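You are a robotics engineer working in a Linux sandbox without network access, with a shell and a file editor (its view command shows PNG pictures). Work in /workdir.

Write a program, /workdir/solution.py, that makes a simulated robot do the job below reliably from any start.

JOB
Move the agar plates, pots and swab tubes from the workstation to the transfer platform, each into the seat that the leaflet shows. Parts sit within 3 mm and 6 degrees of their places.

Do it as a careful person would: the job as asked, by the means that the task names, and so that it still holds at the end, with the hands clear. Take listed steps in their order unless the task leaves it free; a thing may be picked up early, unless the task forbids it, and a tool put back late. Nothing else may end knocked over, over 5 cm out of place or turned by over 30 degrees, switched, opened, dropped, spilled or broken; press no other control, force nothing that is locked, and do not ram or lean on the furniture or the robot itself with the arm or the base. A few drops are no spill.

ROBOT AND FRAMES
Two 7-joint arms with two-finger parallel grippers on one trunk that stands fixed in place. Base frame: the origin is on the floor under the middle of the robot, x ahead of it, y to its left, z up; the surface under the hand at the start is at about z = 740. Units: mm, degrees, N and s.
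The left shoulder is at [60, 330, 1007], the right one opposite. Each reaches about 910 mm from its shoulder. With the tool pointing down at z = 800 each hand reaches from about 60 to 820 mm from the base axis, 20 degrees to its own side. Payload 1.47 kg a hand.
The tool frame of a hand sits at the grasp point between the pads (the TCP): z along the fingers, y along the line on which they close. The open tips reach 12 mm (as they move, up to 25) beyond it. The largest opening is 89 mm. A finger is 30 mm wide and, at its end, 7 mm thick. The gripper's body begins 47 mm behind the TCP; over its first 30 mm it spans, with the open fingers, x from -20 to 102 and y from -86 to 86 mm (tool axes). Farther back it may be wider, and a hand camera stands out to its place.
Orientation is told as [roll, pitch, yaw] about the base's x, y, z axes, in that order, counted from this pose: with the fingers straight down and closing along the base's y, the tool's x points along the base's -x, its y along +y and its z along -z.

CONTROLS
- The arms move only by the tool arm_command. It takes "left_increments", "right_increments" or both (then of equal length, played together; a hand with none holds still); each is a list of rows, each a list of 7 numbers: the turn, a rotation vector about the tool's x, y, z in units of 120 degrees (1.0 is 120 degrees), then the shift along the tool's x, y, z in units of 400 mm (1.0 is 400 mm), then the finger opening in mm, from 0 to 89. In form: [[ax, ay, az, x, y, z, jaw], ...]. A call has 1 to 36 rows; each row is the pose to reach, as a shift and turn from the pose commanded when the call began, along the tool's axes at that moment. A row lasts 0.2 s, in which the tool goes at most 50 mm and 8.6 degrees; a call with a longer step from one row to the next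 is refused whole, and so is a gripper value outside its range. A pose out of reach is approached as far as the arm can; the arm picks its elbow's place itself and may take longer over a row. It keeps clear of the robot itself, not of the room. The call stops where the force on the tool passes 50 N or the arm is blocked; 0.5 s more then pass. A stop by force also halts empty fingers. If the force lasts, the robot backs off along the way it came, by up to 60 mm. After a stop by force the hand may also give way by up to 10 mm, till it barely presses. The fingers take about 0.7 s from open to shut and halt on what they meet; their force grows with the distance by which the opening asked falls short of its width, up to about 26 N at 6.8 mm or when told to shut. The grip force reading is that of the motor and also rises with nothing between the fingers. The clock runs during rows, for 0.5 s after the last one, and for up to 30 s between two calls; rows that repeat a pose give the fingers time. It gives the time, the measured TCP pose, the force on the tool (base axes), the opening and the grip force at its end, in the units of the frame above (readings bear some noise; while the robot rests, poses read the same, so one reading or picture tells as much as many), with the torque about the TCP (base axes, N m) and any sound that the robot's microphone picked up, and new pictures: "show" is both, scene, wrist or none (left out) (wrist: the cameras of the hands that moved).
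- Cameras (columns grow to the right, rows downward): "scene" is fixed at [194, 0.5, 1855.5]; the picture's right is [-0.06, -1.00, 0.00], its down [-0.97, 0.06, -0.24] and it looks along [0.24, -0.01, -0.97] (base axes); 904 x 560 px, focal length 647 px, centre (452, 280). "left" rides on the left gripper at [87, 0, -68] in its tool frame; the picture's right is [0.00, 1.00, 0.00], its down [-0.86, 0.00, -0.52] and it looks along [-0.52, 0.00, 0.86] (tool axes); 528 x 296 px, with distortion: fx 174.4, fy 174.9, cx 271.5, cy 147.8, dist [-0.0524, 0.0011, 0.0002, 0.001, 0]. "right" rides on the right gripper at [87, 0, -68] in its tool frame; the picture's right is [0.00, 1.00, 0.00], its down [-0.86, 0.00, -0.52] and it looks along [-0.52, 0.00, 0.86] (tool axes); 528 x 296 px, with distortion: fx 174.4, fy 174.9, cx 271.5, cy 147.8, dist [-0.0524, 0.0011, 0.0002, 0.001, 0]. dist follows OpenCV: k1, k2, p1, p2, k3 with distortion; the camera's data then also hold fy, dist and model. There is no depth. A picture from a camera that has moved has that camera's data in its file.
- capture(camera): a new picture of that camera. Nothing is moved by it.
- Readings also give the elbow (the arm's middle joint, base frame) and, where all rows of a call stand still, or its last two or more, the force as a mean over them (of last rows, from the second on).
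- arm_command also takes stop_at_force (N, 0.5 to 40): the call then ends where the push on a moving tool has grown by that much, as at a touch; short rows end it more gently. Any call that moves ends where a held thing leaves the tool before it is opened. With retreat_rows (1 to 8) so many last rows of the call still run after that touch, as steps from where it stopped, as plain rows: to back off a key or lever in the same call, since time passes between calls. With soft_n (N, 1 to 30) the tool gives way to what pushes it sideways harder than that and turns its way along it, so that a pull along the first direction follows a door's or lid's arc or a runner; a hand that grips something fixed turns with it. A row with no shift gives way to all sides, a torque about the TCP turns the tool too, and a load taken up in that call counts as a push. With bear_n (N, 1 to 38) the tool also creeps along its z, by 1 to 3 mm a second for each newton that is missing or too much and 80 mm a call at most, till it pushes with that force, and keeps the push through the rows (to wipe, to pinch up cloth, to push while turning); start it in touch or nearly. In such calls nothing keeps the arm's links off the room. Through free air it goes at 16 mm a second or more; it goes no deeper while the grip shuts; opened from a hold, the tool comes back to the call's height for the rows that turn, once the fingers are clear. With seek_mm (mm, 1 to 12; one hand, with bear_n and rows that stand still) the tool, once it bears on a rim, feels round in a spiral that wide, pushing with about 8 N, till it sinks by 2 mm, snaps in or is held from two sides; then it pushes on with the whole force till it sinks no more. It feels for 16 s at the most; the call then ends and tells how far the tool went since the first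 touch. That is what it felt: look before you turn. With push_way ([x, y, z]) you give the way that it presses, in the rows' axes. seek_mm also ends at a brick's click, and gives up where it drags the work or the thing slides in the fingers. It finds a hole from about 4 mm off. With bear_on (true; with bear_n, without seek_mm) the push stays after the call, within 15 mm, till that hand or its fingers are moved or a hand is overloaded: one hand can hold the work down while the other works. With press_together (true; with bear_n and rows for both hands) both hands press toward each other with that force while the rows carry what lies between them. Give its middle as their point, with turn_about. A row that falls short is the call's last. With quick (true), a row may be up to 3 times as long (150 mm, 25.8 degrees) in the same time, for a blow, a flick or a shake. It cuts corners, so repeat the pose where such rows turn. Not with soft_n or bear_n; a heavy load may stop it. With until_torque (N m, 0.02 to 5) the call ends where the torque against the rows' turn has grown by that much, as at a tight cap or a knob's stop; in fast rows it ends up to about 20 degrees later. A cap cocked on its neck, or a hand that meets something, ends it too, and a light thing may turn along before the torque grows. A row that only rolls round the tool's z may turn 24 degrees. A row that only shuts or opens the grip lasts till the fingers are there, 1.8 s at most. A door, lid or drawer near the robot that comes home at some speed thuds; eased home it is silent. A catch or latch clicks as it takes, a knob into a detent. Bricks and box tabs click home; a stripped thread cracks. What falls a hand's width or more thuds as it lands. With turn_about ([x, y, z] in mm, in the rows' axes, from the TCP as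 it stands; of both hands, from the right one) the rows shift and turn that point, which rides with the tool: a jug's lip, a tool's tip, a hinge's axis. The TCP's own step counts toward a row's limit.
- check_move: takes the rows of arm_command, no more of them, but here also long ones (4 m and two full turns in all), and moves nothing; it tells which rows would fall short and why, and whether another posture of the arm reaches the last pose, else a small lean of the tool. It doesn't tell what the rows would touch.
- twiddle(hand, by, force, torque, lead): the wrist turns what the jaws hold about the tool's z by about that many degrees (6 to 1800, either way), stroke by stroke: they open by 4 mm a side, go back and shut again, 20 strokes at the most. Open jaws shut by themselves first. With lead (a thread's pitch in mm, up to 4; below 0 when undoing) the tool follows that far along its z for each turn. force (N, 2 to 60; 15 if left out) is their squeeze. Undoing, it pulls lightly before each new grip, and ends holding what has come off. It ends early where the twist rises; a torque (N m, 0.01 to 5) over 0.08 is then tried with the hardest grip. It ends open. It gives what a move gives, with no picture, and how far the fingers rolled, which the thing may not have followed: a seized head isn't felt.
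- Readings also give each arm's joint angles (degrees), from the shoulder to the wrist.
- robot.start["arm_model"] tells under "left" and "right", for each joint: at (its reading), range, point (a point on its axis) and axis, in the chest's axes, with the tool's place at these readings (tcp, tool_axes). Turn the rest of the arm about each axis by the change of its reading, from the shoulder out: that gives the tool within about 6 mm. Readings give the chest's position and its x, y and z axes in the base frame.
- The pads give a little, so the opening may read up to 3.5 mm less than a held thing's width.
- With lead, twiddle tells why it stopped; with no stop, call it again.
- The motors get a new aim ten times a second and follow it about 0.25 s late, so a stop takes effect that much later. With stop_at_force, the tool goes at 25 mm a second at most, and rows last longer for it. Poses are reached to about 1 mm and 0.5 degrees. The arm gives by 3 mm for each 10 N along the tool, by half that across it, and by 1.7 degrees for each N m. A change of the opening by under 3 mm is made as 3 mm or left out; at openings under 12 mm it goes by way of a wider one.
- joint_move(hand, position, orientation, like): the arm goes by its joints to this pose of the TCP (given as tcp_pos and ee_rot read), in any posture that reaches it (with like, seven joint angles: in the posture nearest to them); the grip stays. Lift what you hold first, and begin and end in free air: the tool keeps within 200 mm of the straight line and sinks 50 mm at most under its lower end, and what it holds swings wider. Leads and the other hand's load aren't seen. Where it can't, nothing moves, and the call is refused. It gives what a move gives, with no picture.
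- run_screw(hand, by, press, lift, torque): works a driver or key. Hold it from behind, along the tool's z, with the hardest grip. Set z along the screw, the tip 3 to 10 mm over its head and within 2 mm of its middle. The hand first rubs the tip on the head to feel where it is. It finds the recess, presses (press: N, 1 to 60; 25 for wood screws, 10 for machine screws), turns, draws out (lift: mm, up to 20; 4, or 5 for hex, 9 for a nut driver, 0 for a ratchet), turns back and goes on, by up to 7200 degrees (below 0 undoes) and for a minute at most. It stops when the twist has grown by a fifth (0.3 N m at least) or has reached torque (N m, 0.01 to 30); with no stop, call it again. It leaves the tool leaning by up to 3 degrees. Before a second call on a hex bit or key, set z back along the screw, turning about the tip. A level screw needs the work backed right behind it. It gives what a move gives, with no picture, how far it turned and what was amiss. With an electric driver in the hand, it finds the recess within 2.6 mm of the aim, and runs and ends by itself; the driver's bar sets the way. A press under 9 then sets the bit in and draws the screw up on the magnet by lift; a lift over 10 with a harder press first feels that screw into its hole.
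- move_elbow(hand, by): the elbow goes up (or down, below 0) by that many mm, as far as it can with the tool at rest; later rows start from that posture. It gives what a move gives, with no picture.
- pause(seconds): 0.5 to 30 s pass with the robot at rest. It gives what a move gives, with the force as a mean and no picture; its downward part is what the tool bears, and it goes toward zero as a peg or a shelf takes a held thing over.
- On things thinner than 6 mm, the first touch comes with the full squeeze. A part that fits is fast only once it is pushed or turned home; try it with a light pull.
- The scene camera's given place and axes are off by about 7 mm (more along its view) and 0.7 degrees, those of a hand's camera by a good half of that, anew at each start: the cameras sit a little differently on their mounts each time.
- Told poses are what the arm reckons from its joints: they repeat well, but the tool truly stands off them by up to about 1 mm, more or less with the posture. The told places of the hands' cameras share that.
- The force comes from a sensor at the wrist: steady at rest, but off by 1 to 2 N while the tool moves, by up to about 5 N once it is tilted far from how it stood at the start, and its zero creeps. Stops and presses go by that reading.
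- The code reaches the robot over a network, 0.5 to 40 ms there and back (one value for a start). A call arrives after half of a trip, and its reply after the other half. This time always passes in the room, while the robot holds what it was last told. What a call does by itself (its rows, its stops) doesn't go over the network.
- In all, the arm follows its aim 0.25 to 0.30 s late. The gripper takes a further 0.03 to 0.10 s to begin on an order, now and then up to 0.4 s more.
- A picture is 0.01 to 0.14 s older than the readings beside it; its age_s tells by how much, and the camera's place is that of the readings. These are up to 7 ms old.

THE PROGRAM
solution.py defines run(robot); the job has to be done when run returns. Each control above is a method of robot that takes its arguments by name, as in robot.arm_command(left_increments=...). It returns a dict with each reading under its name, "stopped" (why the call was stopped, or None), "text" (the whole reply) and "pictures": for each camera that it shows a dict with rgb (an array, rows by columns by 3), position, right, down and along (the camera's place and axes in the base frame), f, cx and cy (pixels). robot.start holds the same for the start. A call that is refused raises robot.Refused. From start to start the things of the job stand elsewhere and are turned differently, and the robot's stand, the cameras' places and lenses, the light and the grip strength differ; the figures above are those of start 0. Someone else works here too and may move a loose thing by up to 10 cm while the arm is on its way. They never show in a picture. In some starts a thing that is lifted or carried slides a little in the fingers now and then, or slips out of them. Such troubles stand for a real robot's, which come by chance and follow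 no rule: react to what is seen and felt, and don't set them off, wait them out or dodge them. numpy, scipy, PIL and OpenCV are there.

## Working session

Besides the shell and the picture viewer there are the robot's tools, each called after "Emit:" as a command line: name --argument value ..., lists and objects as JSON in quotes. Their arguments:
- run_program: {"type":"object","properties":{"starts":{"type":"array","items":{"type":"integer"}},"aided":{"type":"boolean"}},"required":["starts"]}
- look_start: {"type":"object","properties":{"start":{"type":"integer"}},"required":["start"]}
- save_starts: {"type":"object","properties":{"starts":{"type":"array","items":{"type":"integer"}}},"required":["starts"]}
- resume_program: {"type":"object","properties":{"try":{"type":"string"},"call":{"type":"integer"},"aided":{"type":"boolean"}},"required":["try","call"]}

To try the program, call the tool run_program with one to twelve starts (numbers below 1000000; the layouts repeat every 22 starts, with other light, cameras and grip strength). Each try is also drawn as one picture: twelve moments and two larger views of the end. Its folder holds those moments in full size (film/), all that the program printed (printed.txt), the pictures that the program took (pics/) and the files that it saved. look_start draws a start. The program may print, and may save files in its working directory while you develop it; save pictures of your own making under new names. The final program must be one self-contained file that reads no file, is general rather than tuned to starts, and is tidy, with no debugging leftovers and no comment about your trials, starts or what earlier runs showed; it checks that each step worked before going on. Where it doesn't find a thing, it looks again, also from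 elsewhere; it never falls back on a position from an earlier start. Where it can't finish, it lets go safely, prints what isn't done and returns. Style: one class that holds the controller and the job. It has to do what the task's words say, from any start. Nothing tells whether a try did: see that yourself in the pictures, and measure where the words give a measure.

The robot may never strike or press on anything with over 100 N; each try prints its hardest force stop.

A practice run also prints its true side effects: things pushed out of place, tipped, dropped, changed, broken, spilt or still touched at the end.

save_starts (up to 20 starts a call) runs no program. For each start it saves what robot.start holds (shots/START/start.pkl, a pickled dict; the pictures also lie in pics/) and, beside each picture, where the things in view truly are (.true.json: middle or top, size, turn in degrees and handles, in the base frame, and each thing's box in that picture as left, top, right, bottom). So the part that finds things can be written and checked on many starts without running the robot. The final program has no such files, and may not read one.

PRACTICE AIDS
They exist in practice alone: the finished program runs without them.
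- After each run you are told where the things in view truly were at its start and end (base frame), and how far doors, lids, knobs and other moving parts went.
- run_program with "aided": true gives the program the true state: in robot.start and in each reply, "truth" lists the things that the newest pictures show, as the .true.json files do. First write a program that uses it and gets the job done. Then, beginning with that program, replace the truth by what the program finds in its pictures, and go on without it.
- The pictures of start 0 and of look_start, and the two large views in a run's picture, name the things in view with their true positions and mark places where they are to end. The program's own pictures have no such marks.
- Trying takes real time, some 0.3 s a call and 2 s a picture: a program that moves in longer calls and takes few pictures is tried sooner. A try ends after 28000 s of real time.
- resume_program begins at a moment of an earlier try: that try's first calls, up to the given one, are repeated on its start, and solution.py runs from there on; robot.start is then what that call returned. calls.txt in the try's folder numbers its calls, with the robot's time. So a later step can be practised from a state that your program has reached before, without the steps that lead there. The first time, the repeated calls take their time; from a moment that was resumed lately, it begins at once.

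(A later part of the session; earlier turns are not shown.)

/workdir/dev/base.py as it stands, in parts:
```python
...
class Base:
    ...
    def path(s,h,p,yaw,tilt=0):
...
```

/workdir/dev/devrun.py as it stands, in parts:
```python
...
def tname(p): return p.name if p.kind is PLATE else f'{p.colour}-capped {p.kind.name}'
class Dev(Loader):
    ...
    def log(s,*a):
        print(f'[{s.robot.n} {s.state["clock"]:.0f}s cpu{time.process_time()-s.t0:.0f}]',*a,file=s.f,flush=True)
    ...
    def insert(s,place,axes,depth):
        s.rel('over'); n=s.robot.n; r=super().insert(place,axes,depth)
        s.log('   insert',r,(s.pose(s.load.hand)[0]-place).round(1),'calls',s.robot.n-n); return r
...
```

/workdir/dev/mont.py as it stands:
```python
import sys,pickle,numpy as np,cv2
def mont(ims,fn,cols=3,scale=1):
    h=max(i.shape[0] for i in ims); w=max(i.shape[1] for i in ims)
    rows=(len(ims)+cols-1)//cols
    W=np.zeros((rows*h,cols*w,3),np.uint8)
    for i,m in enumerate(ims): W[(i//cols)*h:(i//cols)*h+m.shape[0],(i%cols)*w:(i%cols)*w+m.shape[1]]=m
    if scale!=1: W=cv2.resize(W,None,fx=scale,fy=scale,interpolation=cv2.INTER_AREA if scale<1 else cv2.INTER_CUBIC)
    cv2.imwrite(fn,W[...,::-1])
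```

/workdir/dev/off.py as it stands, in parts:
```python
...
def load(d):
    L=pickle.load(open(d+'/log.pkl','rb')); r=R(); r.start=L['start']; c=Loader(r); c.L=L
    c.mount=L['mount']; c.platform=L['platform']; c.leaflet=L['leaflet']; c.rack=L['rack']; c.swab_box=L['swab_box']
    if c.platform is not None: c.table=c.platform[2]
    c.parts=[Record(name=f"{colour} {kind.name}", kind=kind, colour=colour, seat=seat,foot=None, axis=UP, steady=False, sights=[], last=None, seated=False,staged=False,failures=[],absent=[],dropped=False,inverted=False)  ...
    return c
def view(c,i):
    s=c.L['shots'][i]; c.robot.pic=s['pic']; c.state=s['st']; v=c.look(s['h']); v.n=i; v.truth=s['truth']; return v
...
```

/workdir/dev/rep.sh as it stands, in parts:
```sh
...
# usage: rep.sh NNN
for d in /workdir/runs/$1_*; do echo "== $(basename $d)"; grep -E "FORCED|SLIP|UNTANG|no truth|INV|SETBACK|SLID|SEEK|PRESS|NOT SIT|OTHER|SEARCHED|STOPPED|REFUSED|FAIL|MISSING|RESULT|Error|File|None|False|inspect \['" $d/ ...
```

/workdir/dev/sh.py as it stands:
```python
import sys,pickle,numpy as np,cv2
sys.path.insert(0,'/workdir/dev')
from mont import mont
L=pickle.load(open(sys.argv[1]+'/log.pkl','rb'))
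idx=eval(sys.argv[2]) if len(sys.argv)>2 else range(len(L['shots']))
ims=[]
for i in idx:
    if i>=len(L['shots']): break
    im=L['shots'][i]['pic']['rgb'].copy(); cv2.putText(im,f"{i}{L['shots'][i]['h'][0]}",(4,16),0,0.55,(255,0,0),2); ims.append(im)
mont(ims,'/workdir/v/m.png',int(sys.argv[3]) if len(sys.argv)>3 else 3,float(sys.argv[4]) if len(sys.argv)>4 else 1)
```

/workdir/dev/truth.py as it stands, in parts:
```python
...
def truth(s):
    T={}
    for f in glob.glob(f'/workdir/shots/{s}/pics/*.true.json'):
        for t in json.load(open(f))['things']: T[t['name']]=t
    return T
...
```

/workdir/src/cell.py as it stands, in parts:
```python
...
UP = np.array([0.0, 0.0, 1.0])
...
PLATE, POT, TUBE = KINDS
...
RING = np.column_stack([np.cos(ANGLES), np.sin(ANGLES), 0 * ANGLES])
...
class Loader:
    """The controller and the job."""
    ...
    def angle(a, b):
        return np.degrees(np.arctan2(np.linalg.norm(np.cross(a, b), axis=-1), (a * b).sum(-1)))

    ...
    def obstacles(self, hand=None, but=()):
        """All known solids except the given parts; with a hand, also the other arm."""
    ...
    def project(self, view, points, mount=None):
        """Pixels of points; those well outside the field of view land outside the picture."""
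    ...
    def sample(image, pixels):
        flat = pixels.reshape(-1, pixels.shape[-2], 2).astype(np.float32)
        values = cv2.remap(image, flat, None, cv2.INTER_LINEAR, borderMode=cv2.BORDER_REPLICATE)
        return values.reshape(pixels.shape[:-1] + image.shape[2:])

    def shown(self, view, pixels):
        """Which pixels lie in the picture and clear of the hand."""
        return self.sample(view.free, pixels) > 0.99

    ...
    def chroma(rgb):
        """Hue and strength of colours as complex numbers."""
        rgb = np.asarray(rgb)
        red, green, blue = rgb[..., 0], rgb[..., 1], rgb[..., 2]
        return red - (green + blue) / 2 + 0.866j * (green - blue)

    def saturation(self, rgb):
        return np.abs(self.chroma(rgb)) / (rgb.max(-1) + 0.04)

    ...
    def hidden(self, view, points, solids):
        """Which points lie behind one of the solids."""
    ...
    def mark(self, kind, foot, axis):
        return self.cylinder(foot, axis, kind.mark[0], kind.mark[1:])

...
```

```bash
cd /workdir; for s in 44 47 49 51 54 56; do echo "== $s"; grep -E "SLIP|SLID|UNTANG|SETBACK|NOT SIT|STOPPED|SEEK|OTHER" runs/019_start$s/dev.txt | sed 's/ cpu[0-9]*//' | cut -c1-130 | head -8; done; echo; echo == 52;  grep -E "SLIP|SLID|UNTANG|SETBACK|NOT SIT|STOPPED|SEEK|OTHER|SEARCHED|CROSS" runs/019_start52/dev.txt | sed 's/ cpu[0-9]*//' | cut -c1-170 | head -40
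```

```text
== 44
[126 242s]    over rel(tool) [-2.3 -1.1  2.2] tilt 4 SLID
[199 369s]    SEEK
== 47
[144 284s]    over rel(tool) [ 0.2 -0.7  0. ] tilt 3 SLID
[242 455s]    over rel(tool) [ 2.4 -0.9 -0.2] tilt 0 SLID
== 49
[138 272s] UNTANGLE right [-47. -42.  75. 134.  46.  67.  82.] [ 34.  -1.   4. 118.  -0.  63. 117.]
[165 317s]    SEEK
[197 387s]    SEEK
== 51
[197 380s] UNTANGLE right [-130.  -65.  108.   61.   25.   96.  102.] [ -4.  -1.  10. 118.   0.  63. 115.]
[221 425s] UNTANGLE right [ -45.   38.   77.  101.  -39.   73. -119.] [  -0.   -1.   16.  118.    0.   63. -140.]
== 54
[73 145s]    over rel(tool) [ 1.4  0.7 -2.9] tilt 3 SLID
[163 294s]    over rel(tool) [1.9 0.7 1.7] tilt 5 SLID
[170 308s] UNTANGLE right [-28.  -2.  71. 129.   2.  51. 112.] [  6.  -1.  37. 118.   1.  63. 112.]
[209 371s]    SEEK
== 56
[140 260s]    over rel(tool) [0.3 1.1 3.1] tilt 3 SLID
[186 352s] UNTANGLE left [122.  52. -68. 112.  11.  72. 116.] [ 89.  -1. -42. 117.  -0.  64. 117.]
[256 478s] UNTANGLE right [ -50.   29.   71.  105.  -29.   68. -125.] [  -6.   -1.   16.  117.   -0.   63. -140.]

== 52
[56 119s] STOPPED arm_command stopped in row 11 (right hand): the held thing left the tool; the commanded pose is now the measured one
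[56 122s] SLIP purple agar plate from [533. 262. 777.] at [460. -65. 850.] t 6.0 stopped in row 1
[56 122s] CROSS FAIL right [  9. 503. 851.   0.  15. 181.] [ 34. 480. 850.   0.  15. 179.] [ 29.   4.   5. 139.  -1.  22.   2.] the purple agar plate slipped out of the f
[56 122s] SETBACK the purple agar plate slipped out of the fingers
[59 125s]   SEARCHED 21 purple agar plate: err [-0.6 -0.7 -0.4] tilt 0/0 steady n1 [418.0, -9.0, 748.0]
[91 177s] SETBACK the red agar plate is not where it was
[94 186s]   SEARCHED 30 red agar plate: err [-2.  -0.1 -0.4] tilt 0/0 steady n1 [582.0, 205.0, 754.0]
[101 204s] SETBACK the fingers met something beside the red agar plate
[190 369s] SETBACK no way to take the orange pot was found
[194 381s]   SEARCHED 51 orange pot: err [ 0.1 -1.8  2.7] tilt 10/0 ASKEW n1 [647.0, 186.0, 781.0]
[211 422s]    over rel(tool) [-1.5 -1.2  3.9] tilt 1 SLID
[241 487s] UNTANGLE right [-133.  -58.  122.   61.   13.   94.  110.] [ -3.  -1.  10. 118.   0.  63. 117.]
[243 489s]    over rel(tool) [ 3.  -0.1  0.6] tilt 0 SLID
[257 511s] STOPPED arm_command stopped in row 27 (right hand): the held thing left the tool; the commanded pose is now the measured one
[257 517s] SLIP black swab tube from [722. 189. 834.] at [ 474. -214.  938.] t 8.3 stopped in row 2
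[257 517s] CROSS FAIL right [ 11. 597. 932.  -0.  35.  59.] [ 16. 430. 938.   0.  35.  82.] [-112.   -5.  143.  120.  -30.   73.  126.] the black swab tube slipped out of
[257 517s] SETBACK the black swab tube slipped out of the fingers
[259 524s] UNTANGLE right [-112.   -5.  143.  120.  -30.   73.  126.] [  0.  -1.  15. 118.   0.  63.  -0.]
[267 545s]   SEARCHED 67 black swab tube: err [-24.1  56.5   2.4] tilt 90/89 ASKEW n3 [446.0, -138.0, 747.0]
[284 568s] SETBACK the black swab tube is not where it was
[305 609s] STOPPED arm_command stopped in row 9 (right hand): the arm was blocked; the commanded pose is now the measured one
[305 613s] CROSS FAIL right [ -18.  226. 1047.    0.    0.   90.] [   9.  312. 1011.    0.   -0.   90.] [ 53. -41. -34. 138. -22.  78. 112.] the right hand did not get wh
[305 613s]   SEARCHED 83 black swab tube: MISSING [446.0, -138.0, 747.0]
[305 613s] SETBACK the right hand did not get where it should
[306 613s] STOPPED arm_command stopped in row 11 (right hand): the arm was blocked; the commanded pose is now the measured one
[306 617s] CROSS FAIL right [ 25. 355. 942.   0.  15. 180.] [ 17. 336. 975.   0.   8. 139.] [ 65. -40. -37. 144. -32.  69.  70.] the right hand did not get where it shoul
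[307 617s] STOPPED arm_command stopped in row 6 (right hand): the arm was blocked (forearm on something outside); the commanded pose is now the measured one
[307 620s] CROSS FAIL right [ 25. 409. 950.   0.   0. 280.] [ 18. 348. 971.   1.   7. 160.] [ 67. -39. -40. 143. -31.  66.  47.] the right hand did not get where it shoul
[312 635s] UNTANGLE right [ 106.  -37.  -69.  129.  -37.   70. -115.] [  29.   -1.   -3.  118.   -0.   63. -140.]
[318 643s]   SEARCHED 87 black swab tube: err [-25.1  56.5   0.8] tilt 90/89 ASKEW n3 [446.0, -138.0, 747.0]
[320 649s] SETBACK the black swab tube is not where it was
[353 718s]   SEARCHED 102 black swab tube: err [392.8 193.2  35.1] tilt 0/89 steady n3 [446.0, -138.0, 747.0]
[353 718s] SETBACK no way to take the black swab tube was found
[363 749s] STOPPED arm_command stopped in row 22 (right hand): the arm was blocked (forearm on something outside); the commanded pose is now the measured one
[363 755s] CROSS FAIL right [ -9. 324. 970.   0.   0. 270.] [-12. 298. 987.   0.  -1. 223.] [ 37. -46. -38. 143. -28.  78. -16.] the right hand did not get where it shoul
[364 755s] STOPPED arm_command stopped in row 9 (right hand): the arm was blocked; the commanded pose is now the measured one
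[364 758s] CROSS FAIL right [-10. 530. 962.   0.  15. 240.] [-10. 525. 965.  -0.  14. 240.] [ 93. -26. -99. 112. -16.  57. -50.] the right hand did not get where it shoul
[366 764s] UNTANGLE right [ 93. -26. -99. 112. -16.  57. -50.] [  5.  -1. -16. 118.  -0.  63.   0.]
[409 858s]   SEARCHED 124 black swab tube: MISSING [446.0, -138.0, 747.0]
[409 858s] SETBACK the black swab tube was not found
```

```bash
cd /workdir; sed 's/ cpu[0-9]*//' runs/019_start57/dev.txt | grep -vE "sight|over rel|insert True" | cut -c1-150 | head -60
```

```text
[13 20s] calib right 5 True [ 556.5 -184.6  739.6   -0. ] [ 1.22 -2.46 -7.32  0.11 -0.41 -0.  ] 472.8
[15 28s] plan 6 ['purple', 'yellow', 'red', 'brown', 'blue', 'orange', 'green', 'green', 'black', 'pink']
[34 62s] calib left 5 True [ 556.5 -184.6  739.6   -0. ] [ 0.39  2.61  2.95 -0.03  0.13 -0.04] 368.4
[55 115s] leaflet [ 761.5 -224.2  740.5    3.5] rack [728.6  99.6 739.6  -0.1] box (array([904., 431., 780.]), array([55., 80., 40.]))
[55 115s]    purple agar plate: err [-0.5  0.3 -0.4] tilt 0/0 steady n4
[55 115s]    yellow agar plate: err [-1.4 -0.6 -0.4] tilt 0/0 steady n4
[55 115s]    red agar plate: err [-271.7  135.8   -6.6] tilt 12/0 ASKEW n2
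[55 115s]    brown agar plate: err [ 270.3 -138.2    5.6] tilt 0/0 steady n4
[55 115s]    blue pot: err [-0.8  0.1  0.1] tilt 0/0 steady n4
[55 115s]    orange pot: err [-1.4  0.4  0.1] tilt 0/0 steady n4
[55 115s]    green pot: err [-0.8  0.2  0.1] tilt 0/0 steady n4
[55 115s]    green swab tube: err [-1.2 -0.3  0.1] tilt 0/0 steady n4
[55 115s]    black swab tube: err [-1.  -0.5  0.1] tilt 0/0 steady n4
[55 115s]    pink swab tube: err [-0.4 -0.2  0.1] tilt 0/0 steady n4
[55 115s] PLAN purple agar plate [880. 173. 740.] ('left', 35, 'spin 170 merit 9.6 play 18', array([ 380., -180.,  740.]))
[62 142s] CROSS FAIL left [-58. 604. 794.   0.  35. 298.] [-11. 830. 806.   0.  35. 181.] [13. 68. -3. 52.  3. 25.  0.] the left hand finds no clear w
[62 142s] SETBACK the left hand finds no clear way
[62 142s] CROSS FAIL left [-58. 604. 794.   0.  35. 298.] [-11. 830. 806.   0.  35. 181.] [13. 68. -3. 52.  3. 25.  0.] the left hand finds no clear w
[62 142s] SETBACK2 the left hand finds no clear way
[67 149s] PLAN purple agar plate [880. 173. 740.] ('left', 35, 'spin 170 merit 9.7 play 18', array([ 380., -180.,  740.]))
[75 162s] CROSS FAIL left [-58. 604. 794.   0.  35. 298.] [-11. 832. 806.  -0.  35. 181.] [12. 68. -3. 51.  3. 26.  0.] the left hand finds no clear w
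[75 162s] SETBACK the left hand finds no clear way
[75 162s] CROSS FAIL left [-58. 604. 794.   0.  35. 298.] [-11. 832. 806.  -0.  35. 181.] [12. 68. -3. 51.  3. 26.  0.] the left hand finds no clear w
[75 162s] SETBACK2 the left hand finds no clear way
[80 169s] PLAN purple agar plate [881. 172. 740.] ('left', 35, 'spin 170 merit 9.6 play 18', array([ 380., -180.,  740.]))
[88 181s] CROSS FAIL left [-58. 604. 795.   0.  35. 298.] [-11. 832. 805.  -0.  35. 181.] [12. 69. -2. 51.  2. 26.  0.] the left hand finds no clear w
[88 181s] SETBACK the left hand finds no clear way
[88 181s] CROSS FAIL left [-58. 604. 795.   0.  35. 298.] [-11. 832. 805.  -0.  35. 181.] [12. 69. -2. 51.  2. 26.  0.] the left hand finds no clear w
[88 181s] SETBACK2 the left hand finds no clear way
[94 188s] PLAN purple agar plate [882. 172. 740.] ('left', 35, 'spin 170 merit 9.5 play 18', array([ 380., -180.,  740.]))
[102 200s] CROSS FAIL left [-58. 604. 794.   0.  35. 298.] [-11. 833. 806.   0.  35. 181.] [12. 69. -2. 51.  2. 25.  0.] the left hand finds no clear 
[102 200s] SETBACK the left hand finds no clear way
[102 200s] CROSS FAIL left [-58. 604. 794.   0.  35. 298.] [-11. 833. 806.   0.  35. 181.] [12. 69. -2. 51.  2. 25.  0.] the left hand finds no clear 
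[102 200s] SETBACK2 the left hand finds no clear way
[107 206s] PLAN purple agar plate [882. 172. 740.] ('left', 35, 'spin 170 merit 9.5 play 18', array([ 380., -180.,  740.]))
[115 219s] CROSS FAIL left [-58. 604. 795.   0.  35. 298.] [-11. 833. 806.   0.  35. 181.] [12. 69. -2. 50.  2. 26.  0.] the left hand finds no clear 
[115 219s] SETBACK the left hand finds no clear way
[115 219s] CROSS FAIL left [-58. 604. 795.   0.  35. 298.] [-11. 833. 806.   0.  35. 181.] [12. 69. -2. 50.  2. 26.  0.] the left hand finds no clear 
[115 219s] SETBACK2 the left hand finds no clear way
[120 226s] PLAN purple agar plate [883. 173. 740.] ('left', 35, 'spin 170 merit 9.4 play 18', array([ 380., -180.,  740.]))
[128 238s] CROSS FAIL left [-58. 604. 795.   0.  35. 298.] [-11. 834. 805.  -0.  35. 181.] [12. 69. -2. 49.  1. 26.  1.] the left hand finds no clear 
[128 238s] SETBACK the left hand finds no clear way
[128 238s] CROSS FAIL left [-58. 604. 795.   0.  35. 298.] [-11. 834. 805.  -0.  35. 181.] [12. 69. -2. 49.  1. 26.  1.] the left hand finds no clear 
[128 238s] SETBACK2 the left hand finds no clear way
[133 244s] PLAN purple agar plate [883. 173. 740.] ('left', 35, 'spin 170 merit 9.4 play 18', array([ 380., -180.,  740.]))
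[141 257s] CROSS FAIL left [-58. 604. 795.   0.  35. 298.] [-11. 835. 806.  -0.  35. 181.] [12. 69. -1. 49.  1. 26.  1.] the left hand finds no clear 
[141 257s] SETBACK the left hand finds no clear way
[141 257s] CROSS FAIL left [-58. 604. 795.   0.  35. 298.] [-11. 835. 806.  -0.  35. 181.] [12. 69. -1. 49.  1. 26.  1.] the left hand finds no clear 
[141 257s] SETBACK2 the left hand finds no clear way
[146 264s] PLAN purple agar plate [884. 172. 740.] ('left', 35, 'spin 170 merit 9.3 play 18', array([ 380., -180.,  740.]))
[154 276s] CROSS FAIL left [-58. 604. 795.   0.  35. 298.] [-11. 834. 806.   0.  35. 181.] [11. 69. -1. 49.  1. 26.  1.] the left hand finds no clear 
[154 276s] SETBACK the left hand finds no clear way
[154 276s] CROSS FAIL left [-58. 604. 795.   0.  35. 298.] [-11. 834. 806.   0.  35. 181.] [11. 69. -1. 49.  1. 26.  1.] the left hand finds no clear 
[154 276s] SETBACK2 the left hand finds no clear way
[159 283s] PLAN purple agar plate [884. 172. 740.] ('left', 35, 'spin 170 merit 9.3 play 18', array([ 380., -180.,  740.]))
[167 295s] CROSS FAIL left [-58. 604. 794.   0.  35. 298.] [-11. 834. 804.   0.  35. 181.] [12. 70. -1. 48.  0. 27.  2.] the left hand finds no clear 
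[167 295s] SETBACK the left hand finds no clear way
[167 295s] CROSS FAIL left [-58. 604. 794.   0.  35. 298.] [-11. 834. 804.   0.  35. 181.] [12. 70. -1. 48.  0. 27.  2.] the left hand finds no clear 
[167 295s] SETBACK2 the left hand finds no clear way
[173 302s] PLAN purple agar plate [885. 171. 740.] ('left', 35, 'spin 170 merit 9.2 play 18', array([ 380., -180.,  740.]))
```

```bash
cd /workdir; for s in 53 55; do echo == $s; sed 's/ cpu[0-9]*//' runs/019_start$s/dev.txt | grep -E "SLIP|SLID|UNTANG|SETBACK|NOT SIT|STOPPED|SEEK|OTHER|SEARCHED|CROSS|None|inspect" | awk '{k=$0; sub(/^\[[^]]*\]/,"",k); k=substr(k,1,28); if (c[k]++<3) print}' | cut -c1-160 | head -36; done
```

```text
== 53
[2 6s] UNTANGLE left [ 106.  -30.  -87.  104.  -30.   79. -155.] [ 10.  -1.  -8. 117.  -0.  64. -90.]
[47 89s] PLAN purple agar plate [856. 129. 740.] None
[69 143s] CROSS FAIL left [-58. 604. 794.   0.  35. 298.] [-14. 818. 806.   0.  35. 164.] [ -2.  69.  27.  56. -21.  27. -12.] the left hand finds no clear way
[69 143s] SETBACK the left hand finds no clear way
[69 143s] CROSS FAIL left [-58. 604. 794.   0.  35. 298.] [-14. 818. 806.   0.  35. 164.] [ -2.  69.  27.  56. -21.  27. -12.] the left hand finds no clear way
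[69 143s] SETBACK2 the left hand finds no clear way
[83 162s] CROSS FAIL left [-58. 604. 795.   0.  35. 298.] [-14. 819. 807.  -0.  35. 164.] [ -1.  68.  26.  56. -19.  27. -13.] the left hand finds no clear way
[83 162s] SETBACK the left hand finds no clear way
[83 162s] SETBACK2 the left hand finds no clear way
[97 181s] SETBACK the left hand finds no clear way
[97 181s] SETBACK2 the left hand finds no clear way
[226 378s]    over rel(tool) [-0.6  0.4 -1.5] tilt 3 SLID
[319 526s] CROSS FAIL right [ 43. 439. 839.   0.   0.  77.] [ 25. 712. 851.  -2.  -0. 169.] [ 16.  65.  26.  38. -21.  80.  17.] the right hand finds no clear w
[319 526s] SETBACK the right hand finds no clear way
[319 526s] CROSS FAIL right [ 43. 439. 839.   0.   0.  77.] [ 25. 712. 851.  -2.  -0. 169.] [ 16.  65.  26.  38. -21.  80.  17.] the right hand finds no clear w
[319 526s] SETBACK2 the right hand finds no clear way
[319 526s] SETBACK2 there is no room to set the orange pot down
[325 543s]   SEARCHED 68 orange pot: err [-0.1  0.2  0. ] tilt 0/0 ASKEW n1 [707.0, -28.0, 775.0]
[335 559s]    over rel(tool) [ 2.5 -0.2 -0.3] tilt 5 SLID
[394 661s] UNTANGLE right [-129.  -64.  109.   62.   24.   95.  103.] [ -5.  -1.  11. 117.   0.  63. 116.]
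[420 707s] inspect ['purple agar plate']
[442 754s] UNTANGLE right [-57. -62.  86. 127.  65.  77.  68.] [ 36.  -1.   7. 117.   0.  63. 113.]
[454 771s]    SEEK
[462 792s] inspect []
== 55
[62 123s]    over rel(tool) [-0.9 -0.4  5. ] tilt 3 SLID
[133 236s]    over rel(tool) [ 0.2  0.2 -1.3] tilt 4 SLID
[161 276s] STOPPED arm_command stopped in row 5 (right hand): the held thing left the tool; the commanded pose is now the measured one
[161 278s] SLIP blue pot from [520. 272. 816.] at [623. 122. 886.] t 4.0 stopped in row 5
[161 278s] CROSS FAIL right [  4. 632. 906.   0.  15. 176.] [ 39. 722. 886.   0.  15. 177.] [ 22.  48.  27.  70. -26.  53.  16.] the blue pot slipped out of the
[161 278s] SETBACK the blue pot slipped out of the fingers
[166 291s]   SEARCHED 45 blue pot: err [-2.8  5.2 -1.3] tilt 90/86 ASKEW n2 [623.0, 247.0, 759.0]
[178 318s] UNTANGLE left [ -16.   86.   75.   74.  -17.   96. -107.] [  22.   -1.   23.  118.    0.   63. -116.]
[180 320s]    over rel(tool) [1.8 5.3 5.3] tilt 12 SLID
[205 367s]    OTHER MOVED 53 [779.  -0. 746.] green swab tube: err [ -4.2 -15.4   0.1] tilt 0/0 steady n1
[213 378s] STOPPED arm_command stopped in row 13 (left hand): the held thing left the tool; the commanded pose is now the measured one
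[213 381s] SLIP orange pot from [757. 250. 816.] at [459. -12. 852.] t 4.4 stopped in row 1
[213 381s] CROSS FAIL left [-46. 499. 840.   0.  15. 176.] [-41. 526. 852.  -0.  15. 176.] [-10.  18.  50. 128. -26.  27.  15.] the orange pot slipped out of th
[213 381s] SETBACK the orange pot slipped out of the fingers
[218 395s]   SEARCHED 57 orange pot: err [  19.9 -248.1   46.6] tilt 90/86 ASKEW n2 [565.0, 40.0, 765.0]
[218 395s] PLAN orange pot [ 567. -177.  812.] None
[231 421s] PLAN orange pot [ 567. -177.  812.] None
[231 421s] SETBACK no way to take the orange pot was found
[236 431s]   SEARCHED 62 orange pot: err [  33.3 -324.9   51.6] tilt 90/86 ASKEW n2 [565.0, 40.0, 765.0]
[245 446s] SETBACK the fingers did not close on the orange pot
[284 516s]    SEEK
[328 614s] inspect ['yellow agar plate', 'orange pot']
[334 628s]   SEARCHED 92 yellow agar plate: err [-49.8 362.4 -46.7] tilt 19/0 ASKEW n2 [607.0, -323.0, 800.0]
[354 682s] SETBACK the fingers did not close on the yellow agar plate
[392 758s] SETBACK the fingers did not close on the orange pot
[410 794s] inspect ['yellow agar plate', 'orange pot']
[420 812s] SETBACK the fingers met something beside the yellow agar plate
[480 932s] inspect ['yellow agar plate', 'orange pot']
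```

```bash
cd /workdir; sed 's/ cpu[0-9]*//' runs/019_start55/dev.txt | awk -F'[][ ]' '$2>=213 && $2<=360' | grep -vE "over rel|insert True" | cut -c1-150 | head -60; python dev/sh.py runs/019_start55 "[55,56,57,60,61,62]" 2 1.3
```

```text
[213 378s] STOPPED arm_command stopped in row 13 (left hand): the held thing left the tool; the commanded pose is now the measured one
[213 381s] SLIP orange pot from [757. 250. 816.] at [459. -12. 852.] t 4.4 stopped in row 1
[213 381s] CROSS FAIL left [-46. 499. 840.   0.  15. 176.] [-41. 526. 852.  -0.  15. 176.] [-10.  18.  50. 128. -26.  27.  15.] the orange pot slipped
[213 381s] SETBACK the orange pot slipped out of the fingers
[218 395s]   SEARCHED 57 orange pot: err [  19.9 -248.1   46.6] tilt 90/86 ASKEW n2 [565.0, 40.0, 765.0]
[218 395s] PLAN orange pot [ 567. -177.  812.] None
[218 395s] PLAN green pot [ 483. -176.  740.] ('right', 0, 'spin 90 merit 11.0 play 18', array([410., -30., 740.]))
[220 405s]   sight 58 green pot: err [-0.2  0.3  0.1] tilt 0/0 steady n4
[222 408s]   sight 59 green pot: err [-0.   0.5  0.1] tilt 0/0 steady n4
[231 421s] PLAN orange pot [ 567. -177.  812.] None
[231 421s] SETBACK no way to take the orange pot was found
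[236 431s]   SEARCHED 62 orange pot: err [  33.3 -324.9   51.6] tilt 90/86 ASKEW n2 [565.0, 40.0, 765.0]
[236 431s] PLAN orange pot [ 591. -250.  817.] ('right', -65, 'spin -78 merit 5.9 play 18', array([423.,  87., 758.]))
[238 435s]   sight 63 orange pot: err [  33.2 -322.8   51.6] tilt 90/86 ASKEW n2
[241 439s]   sight 64 orange pot: err [  33.3 -321.4   58.5] tilt 90/86 ASKEW n3
[245 446s] SETBACK the fingers did not close on the orange pot
[245 446s] PLAN orange pot [ 592. -247.  824.] ('right', 90, 'spin 101 merit 11.0 play 18', array([423.,  87., 761.]))
[247 452s]   sight 65 orange pot: err [  49.9 -330.4   55.1] tilt 90/86 ASKEW n1
[247 452s] PLAN orange pot [ 621. -325.  820.] ('right', -65, 'spin 100 merit 7.3 play 18', array([423.,  87., 758.]))
[249 456s]   sight 66 orange pot: err [  46.5 -362.8   62.1] tilt 2/86 ASKEW n1
[249 456s] PLAN orange pot [ 612. -322.  792.] ('right', 0, 'spin -134 merit 10.9 play 18', array([410., 120., 740.]))
[251 461s]   sight 67 orange pot: err [  51.3 -288.6   61.9] tilt 7/86 ASKEW n1
[251 461s] PLAN orange pot [ 612. -248.  792.] ('right', 0, 'spin 78 merit 10.9 play 18', array([410., 120., 740.]))
[253 466s]   sight 68 orange pot: err [  43.7 -366.7   62.1] tilt 1/86 ASKEW n1
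[253 466s] PLAN orange pot [ 609. -327.  792.] ('right', 0, 'spin 90 merit 11.0 play 18', array([410., 120., 740.]))
[255 468s]   sight 69 orange pot: err [  43.3 -327.2   60.4] tilt 18/86 ASKEW n1
[255 468s] PLAN orange pot [ 608. -298.  792.] ('right', 0, 'spin 127 merit 10.2 play 18', array([410., 120., 740.]))
[257 471s]   sight 70 orange pot: err [  51.4 -362.4   62. ] tilt 5/86 ASKEW n1
[257 471s] PLAN green pot [410. -30. 740.] ('right', 0, 'spin 110 merit 11.0 play 18', 'seat')
[259 474s]   sight 71 green pot: err [-0.5  0.   0.1] tilt 0/0 steady n0
[261 478s]   sight 72 green pot: err [-0.8  0.3  0.1] tilt 0/0 steady n0
[270 492s] PLAN green swab tube [775. -15. 746.] ('right', 25, 'spin 190 merit 5.9 play 9', 'seat')
[272 497s]   sight 74 green swab tube: err [-1.9  0.1  0.1] tilt 0/0 steady n1
[272 497s] PLAN green swab tube [777.   0. 746.] ('right', 25, 'spin 200 merit 10.9 play 18', 'seat')
[274 500s]   sight 75 green swab tube: err [-1.2 -1.1  0.1] tilt 0/0 steady n1
[276 503s]   sight 76 green swab tube: err [-0.9 -1.   0.1] tilt 0/0 steady n1
[284 516s]    SEEK
[288 539s] PLAN black swab tube [779.  45. 746.] ('right', 25, 'spin 210 merit 9.6 play 18', 'seat')
[291 543s]   sight 79 black swab tube: err [-0.4 -0.9  0.1] tilt 0/0 steady n4
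[293 547s]   sight 80 black swab tube: err [-0.8 -1.1  0.1] tilt 0/0 steady n4
[303 565s] PLAN pink swab tube [779. -46. 746.] ('right', 25, 'spin 200 merit 10.9 play 18', 'seat')
[306 569s]   sight 82 pink swab tube: err [-1.2 -0.8  0.1] tilt 0/0 steady n4
[308 572s]   sight 83 pink swab tube: err [-0.7 -0.8  0.1] tilt 0/0 steady n4
[328 614s] inspect ['yellow agar plate', 'orange pot']
[334 628s]   SEARCHED 92 yellow agar plate: err [-49.8 362.4 -46.7] tilt 19/0 ASKEW n2 [607.0, -323.0, 800.0]
[334 628s] PLAN yellow agar plate [559.  41. 746.] ('right', 0, 'spin -137 merit 9.6 play 18', array([410., -30., 740.]))
[336 634s]   sight 93 yellow agar plate: err [-48.9 341.  -47. ] tilt 23/0 ASKEW n1
[336 634s] PLAN yellow agar plate [557.  21. 746.] ('right', 15, 'spin 106 merit 10.6 play 18', array([410., -30., 740.]))
[338 640s]   sight 94 yellow agar plate: err [-52.7 360.  -51.2] tilt 11/0 ASKEW n1
[338 640s] PLAN yellow agar plate [556.  38. 741.] ('right', 15, 'spin 15 merit 7.3 play 18', array([410., -30., 740.]))
[341 649s]   sight 95 yellow agar plate: err [-14.2 399.4 -47.5] tilt 30/0 ASKEW n1
[341 649s] PLAN yellow agar plate [593.  72. 746.] ('left', 15, 'spin 270 merit 9.2 play 18', array([410., -30., 740.]))
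[344 661s]   sight 96 yellow agar plate: err [-32.  370.4 -46.6] tilt 13/0 ASKEW n1
[344 661s] PLAN yellow agar plate [575.  46. 746.] ('right', 0, 'spin 258 merit 10.7 play 18', array([410., -30., 740.]))
[347 671s]   sight 97 yellow agar plate: err [-30.7 372.3 -46.6] tilt 13/0 ASKEW n1
[350 675s]   sight 98 yellow agar plate: err [-31.2 370.3 -46.6] tilt 13/0 ASKEW n1
[354 682s] SETBACK the fingers did not close on the yellow agar plate
[354 682s] PLAN yellow agar plate [575.  46. 746.] ('right', 0, 'spin 88 merit 9.3 play 18', array([410., -30., 740.]))
[356 688s]   sight 99 yellow agar plate: err [-36.8 352.9 -46.8] tilt 18/0 ASKEW n1
[356 688s] PLAN yellow agar plate [571.  28. 746.] ('right', 0, 'spin 103 merit 9.4 play 18', array([410., -30., 740.]))
```

View /workdir/v/m.png

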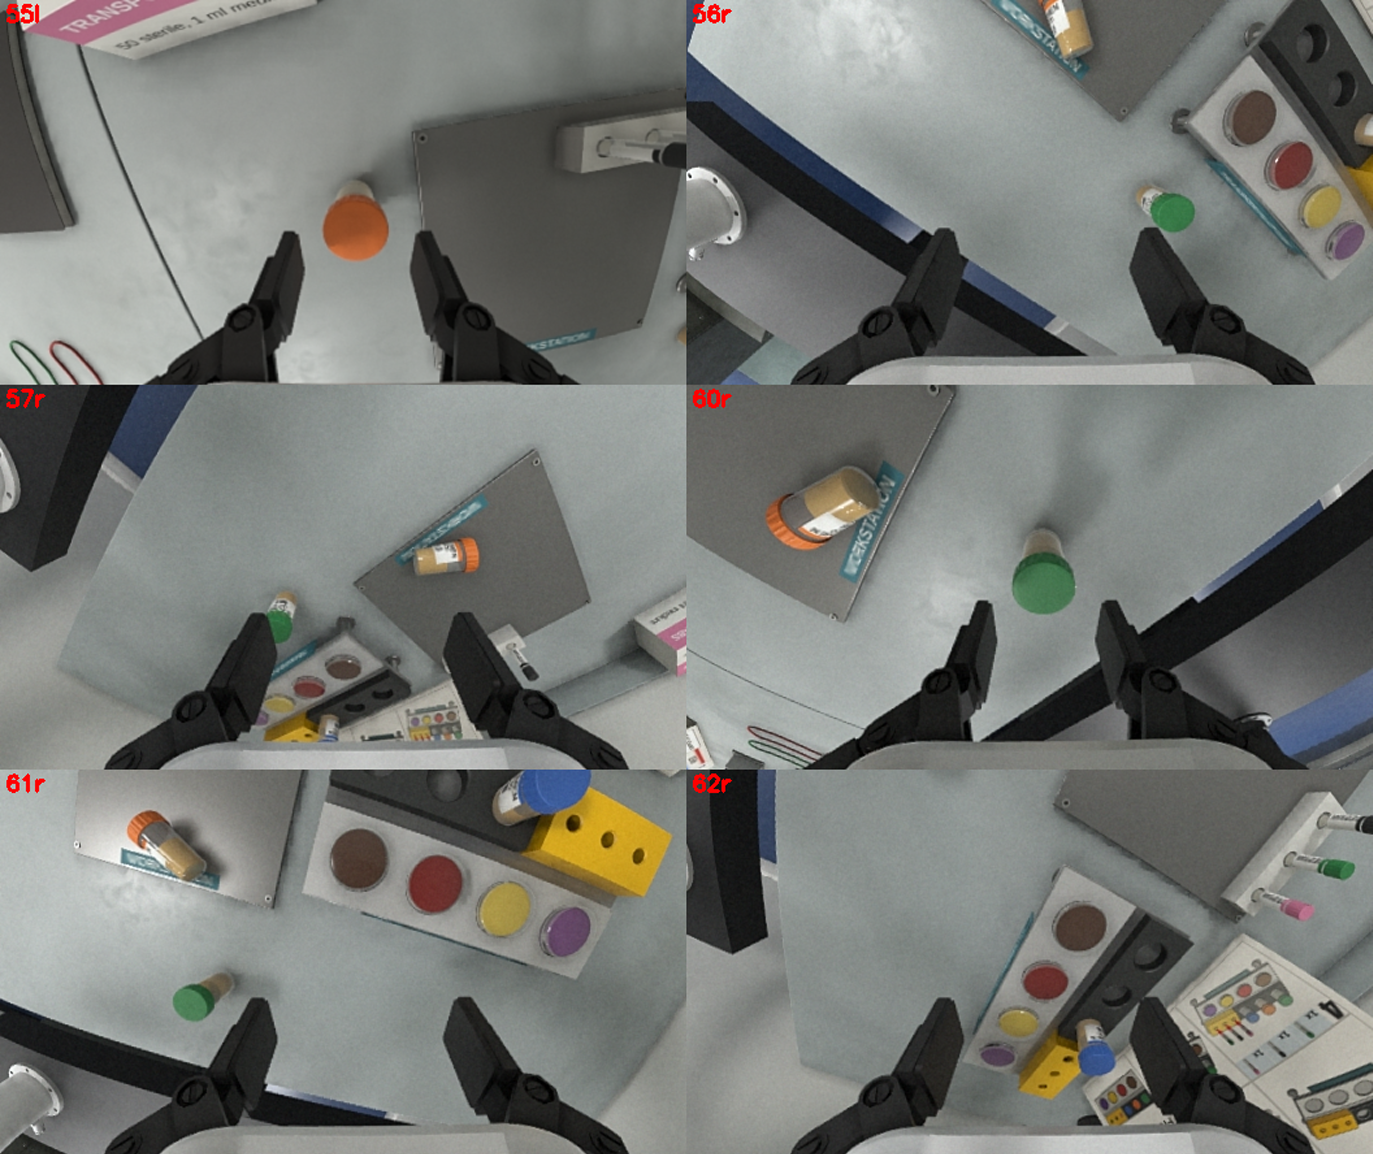

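```bash
cd /workdir; ls -d runs/*/log.pkl | tr '\n' ' ' | sed 's/runs\///g; s/\/log.pkl//g'; cat > dev/col.py <<'E'
import sys,glob; sys.path.insert(0,'/workdir/dev')
from off import *
rows=[]
for d in sorted(glob.glob('runs/01[2-9]*/log.pkl')):
    d=d[:-8]; c=load(d)
    if not c.L['shots'][5]['truth']: continue
    for i in range(min(len(c.L['shots']),120)):
        s=c.L['shots'][i]
        if s['load']: continue
        v=view(c,i)
        for p in c.parts:
            t=v.truth.get(tname(p)); p.foot=None
            if t and t['tilt']<15: p.foot=np.array(t['centre'])-UP*p.kind.height/2
        for p in c.parts:
            if p.foot is None: continue
            k=p.kind; pts=p.foot+UP*k.mark[2]+np.vstack([RING[::4]*k.mark[0]*f for f in (.25,.55)])
            px=c.project(v,pts); dist=np.linalg.norm(pts.mean(0)-v.place)
            if not c.shown(v,px).all() or dist>(330 if k is TUBE else 520) or np.ptp(px,axis=0).min()<3 or c.hidden(v,pts,c.obstacles(but=[p.name])).any(): continue
            rgb=np.median(c.sample(v.image,px),axis=0)
            rows.append((d[5:],i,v.hand,p.name,dist,rgb))
pickle.dump(rows,open('dev/col.pkl','wb'))
E
python dev/col.py; python - <<'E'
import sys; sys.path.insert(0,'/workdir/dev')
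from off import *
rows=pickle.load(open('dev/col.pkl','rb')); c=Loader.__new__(Loader)
for n in sorted({r[3] for r in rows}):
    rgb=np.array([r[5] for r in rows if r[3]==n]); ch=c.chroma(rgb); h=np.degrees(np.angle(ch)); s=c.saturation(rgb); v=rgb.max(1)
    q=[1,5,50,95,99]
    print(f'{n:18}',len(rgb),'hue',np.percentile(h,q).round(),'sat',np.percentile(s,q).round(2),'val',np.percentile(v,q).round(2),'med',np.median(rgb,0).round(2))
E
```

```text
004_start0 005_start0 006_start0 007_start13 007_start16 007_start21 007_start3 007_start5 007_start7 008_start0 009_start0 009_start2 009_start6 010_start0 011_start0 012_start1 012_start2 012_start4 012_start6 013_start0 014_start0 015_start0 016_start0 017_start1 017_start2 019_start44 019_start47 019_start49 019_start51 019_start52 019_start53 019_start54 019_start55 019_start56 019_start57 Traceback (most recent call last):
  File "/workdir/dev/col.py", line 6, in <module>
    if not c.L['shots'][5]['truth']: continue
           ~~~~~~~~~~~~^^^
IndexError: list index out of range
Traceback (most recent call last):
  File "<stdin>", line 3, in <module>
FileNotFoundError: [Errno 2] No such file or directory: 'dev/col.pkl'
```

```bash
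cd /workdir; sed -i "s/if not c.L\['shots'\]\[5\]\['truth'\]: continue/if len(c.L['shots'])<19 or not c.L['shots'][5]['truth']: continue/; s/runs\/01\[2-9\]\*/runs\/0*/" dev/col.py; python dev/col.py 2>&1 | tail -3; cat > dev/col2.py <<'E'
import sys; sys.path.insert(0,'/workdir/dev')
from off import *
rows=pickle.load(open('dev/col.pkl','rb')); c=Loader.__new__(Loader)
for n in sorted({r[3] for r in rows}):
    rgb=np.array([r[5] for r in rows if r[3]==n]); ch=c.chroma(rgb); h=np.degrees(np.angle(ch)); s=c.saturation(rgb); v=rgb.max(1)
    q=[1,5,50,95,99]
    print(f'{n:18}',len(rgb),'hue',np.percentile(h,q).round(),'sat',np.percentile(s,q).round(2),'val',np.percentile(v,q).round(2),'med',np.median(rgb,0).round(2))
E
python dev/col2.py
```

```text
    L=pickle.load(open(d+'/log.pkl','rb')); r=R(); r.start=L['start']; c=Loader(r); c.L=L
                                                           ~^^^^^^^^^
TypeError: list indices must be integers or slices, not strTraceback (most recent call last):
  File "/workdir/dev/col2.py", line 3, in <module>
    rows=pickle.load(open('dev/col.pkl','rb')); c=Loader.__new__(Loader)
                     ~~~~^^^^^^^^^^^^^^^^^^^^
FileNotFoundError: [Errno 2] No such file or directory: 'dev/col.pkl'
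```

```bash
cd /workdir; python - <<'E'
s=open('dev/col.py').read()
s=s.replace("d=d[:-8]; c=load(d)","d=d[:-8]\n    try: c=load(d)\n    except Exception: continue\n    if 'truth' not in (c.L['shots'] or [{}])[0]: continue")
open('dev/col.py','w').write(s)
E
python dev/col.py 2>&1 | tail -3; python dev/col2.py
```

```text
black swab tube    339 hue [-179. -177.   88.  177.  179.] sat [0.01 0.01 0.03 0.05 0.06] val [0.17 0.2  0.33 0.5  0.78] med [0.32 0.33 0.33]
blue pot           519 hue [-140. -140. -139. -137. -136.] sat [0.27 0.33 0.5  0.54 0.55] val [0.62 0.73 1.04 1.3  1.58] med [0.43 0.63 1.04]
brown agar plate   671 hue [-150.   -2.   18.   22.   27.] sat [0.02 0.04 0.19 0.26 0.29] val [0.36 0.43 0.57 1.08 1.87] med [0.57 0.47 0.42]
green pot          389 hue [130. 133. 135. 138. 140.] sat [0.18 0.21 0.41 0.47 0.48] val [0.49 0.61 0.83 1.1  1.23] med [0.44 0.83 0.54]
green swab tube    343 hue [131. 132. 134. 137. 140.] sat [0.18 0.34 0.44 0.47 0.48] val [0.44 0.48 0.69 0.95 1.11] med [0.34 0.69 0.43]
orange pot         506 hue [15. 17. 20. 22. 22.] sat [0.34 0.42 0.59 0.65 0.65] val [0.8  0.95 1.3  1.6  1.73] med [1.3  0.71 0.38]
pink swab tube     340 hue [-27. -26. -24. -20. -19.] sat [0.21 0.27 0.32 0.34 0.35] val [0.69 0.79 1.18 1.47 1.56] med [1.18 0.74 0.92]
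purple agar plate  549 hue [-80. -76. -71. -68. -66.] sat [0.12 0.17 0.29 0.34 0.35] val [0.52 0.58 0.77 1.03 1.23] med [0.72 0.5  0.77]
red agar plate     636 hue [-84.  -1.   2.   3.   5.] sat [0.03 0.25 0.47 0.58 0.61] val [0.46 0.53 0.71 0.91 1.58] med [0.71 0.36 0.35]
yellow agar plate  583 hue [48. 48. 50. 51. 51.] sat [0.13 0.34 0.49 0.53 0.54] val [0.75 0.84 1.1  1.44 1.7 ] med [1.1  0.99 0.5 ]
```

```bash
cd /workdir; sed 's/ cpu[0-9]*//' runs/019_start52/dev.txt | awk -F'[][ ]' '$2>=259 && $2<=322 || $2>=409' | grep -E "PLAN|sight|SEARCHED|insert|SEEK" | cut -c1-150 | head -24; python dev/sh.py runs/019_start52 "[64,65,66,67,68,69]" 2 1.3
```

```text
[267 545s]   SEARCHED 67 black swab tube: err [-24.1  56.5   2.4] tilt 90/89 ASKEW n3 [446.0, -138.0, 747.0]
[267 545s] PLAN black swab tube [409. -41. 749.] ('right', 60, 'spin 108 merit 9.0 play 18', 'seat')
[269 554s]   sight 68 black swab tube: err [-6.  34.5  0.5] tilt 90/89 ASKEW n1
[269 554s] PLAN black swab tube [424. -64. 747.] ('right', 90, 'spin 112 merit 11.0 play 18', array([390., -71., 747.]))
[271 556s]   sight 69 black swab tube: err [  9.7 -17.8  35.1] tilt 0/89 steady n1
[271 556s] PLAN black swab tube [ 456. -156.  740.] ('right', 0, 'spin 90 merit 11.0 play 18', 'seat')
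[274 559s]   sight 70 black swab tube: err [ -7.6 -12.7  35.1] tilt 0/89 steady n1
[274 559s] PLAN black swab tube [ 438. -151.  740.] ('right', 0, 'spin 90 merit 11.0 play 18', 'seat')
[276 560s]   sight 71 black swab tube: err [-13.  -14.7  35.1] tilt 0/89 steady n1
[279 564s]   sight 72 black swab tube: err [-13.8 -30.1  35.1] tilt 0/89 steady n1
[279 564s] PLAN black swab tube [ 432. -168.  740.] ('right', 0, 'spin 90 merit 11.0 play 18', 'seat')
[282 567s]   sight 73 black swab tube: err [-15.4 -18.5  35.1] tilt 0/89 steady n1
[282 567s] PLAN black swab tube [ 431. -157.  740.] ('right', 0, 'spin 90 merit 11.0 play 18', 'seat')
[284 568s]   sight 74 black swab tube: MISSING
[305 613s]   SEARCHED 83 black swab tube: MISSING [446.0, -138.0, 747.0]
[318 643s]   SEARCHED 87 black swab tube: err [-25.1  56.5   0.8] tilt 90/89 ASKEW n3 [446.0, -138.0, 747.0]
[318 643s] PLAN black swab tube [406. -42. 748.] ('right', 60, 'spin 110 merit 9.1 play 18', 'seat')
[320 649s]   sight 88 black swab tube: MISSING
[409 858s]   SEARCHED 124 black swab tube: MISSING [446.0, -138.0, 747.0]
[438 926s]   SEARCHED 137 black swab tube: err [ 1.9 -0.6  0. ] tilt 90/89 ASKEW n4 [446.0, -138.0, 747.0]
[438 926s] PLAN black swab tube [ 467. -177.  747.] ('right', 60, 'spin 296 merit 9.4 play 18', 'seat')
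[441 939s]   sight 138 black swab tube: err [0.5 0.8 0. ] tilt 90/89 ASKEW n4
[444 943s]   sight 139 black swab tube: err [0.6 1.1 0. ] tilt 90/89 ASKEW n4
[451 960s]    insert True [-0.1  0.4  1. ] calls 1
```

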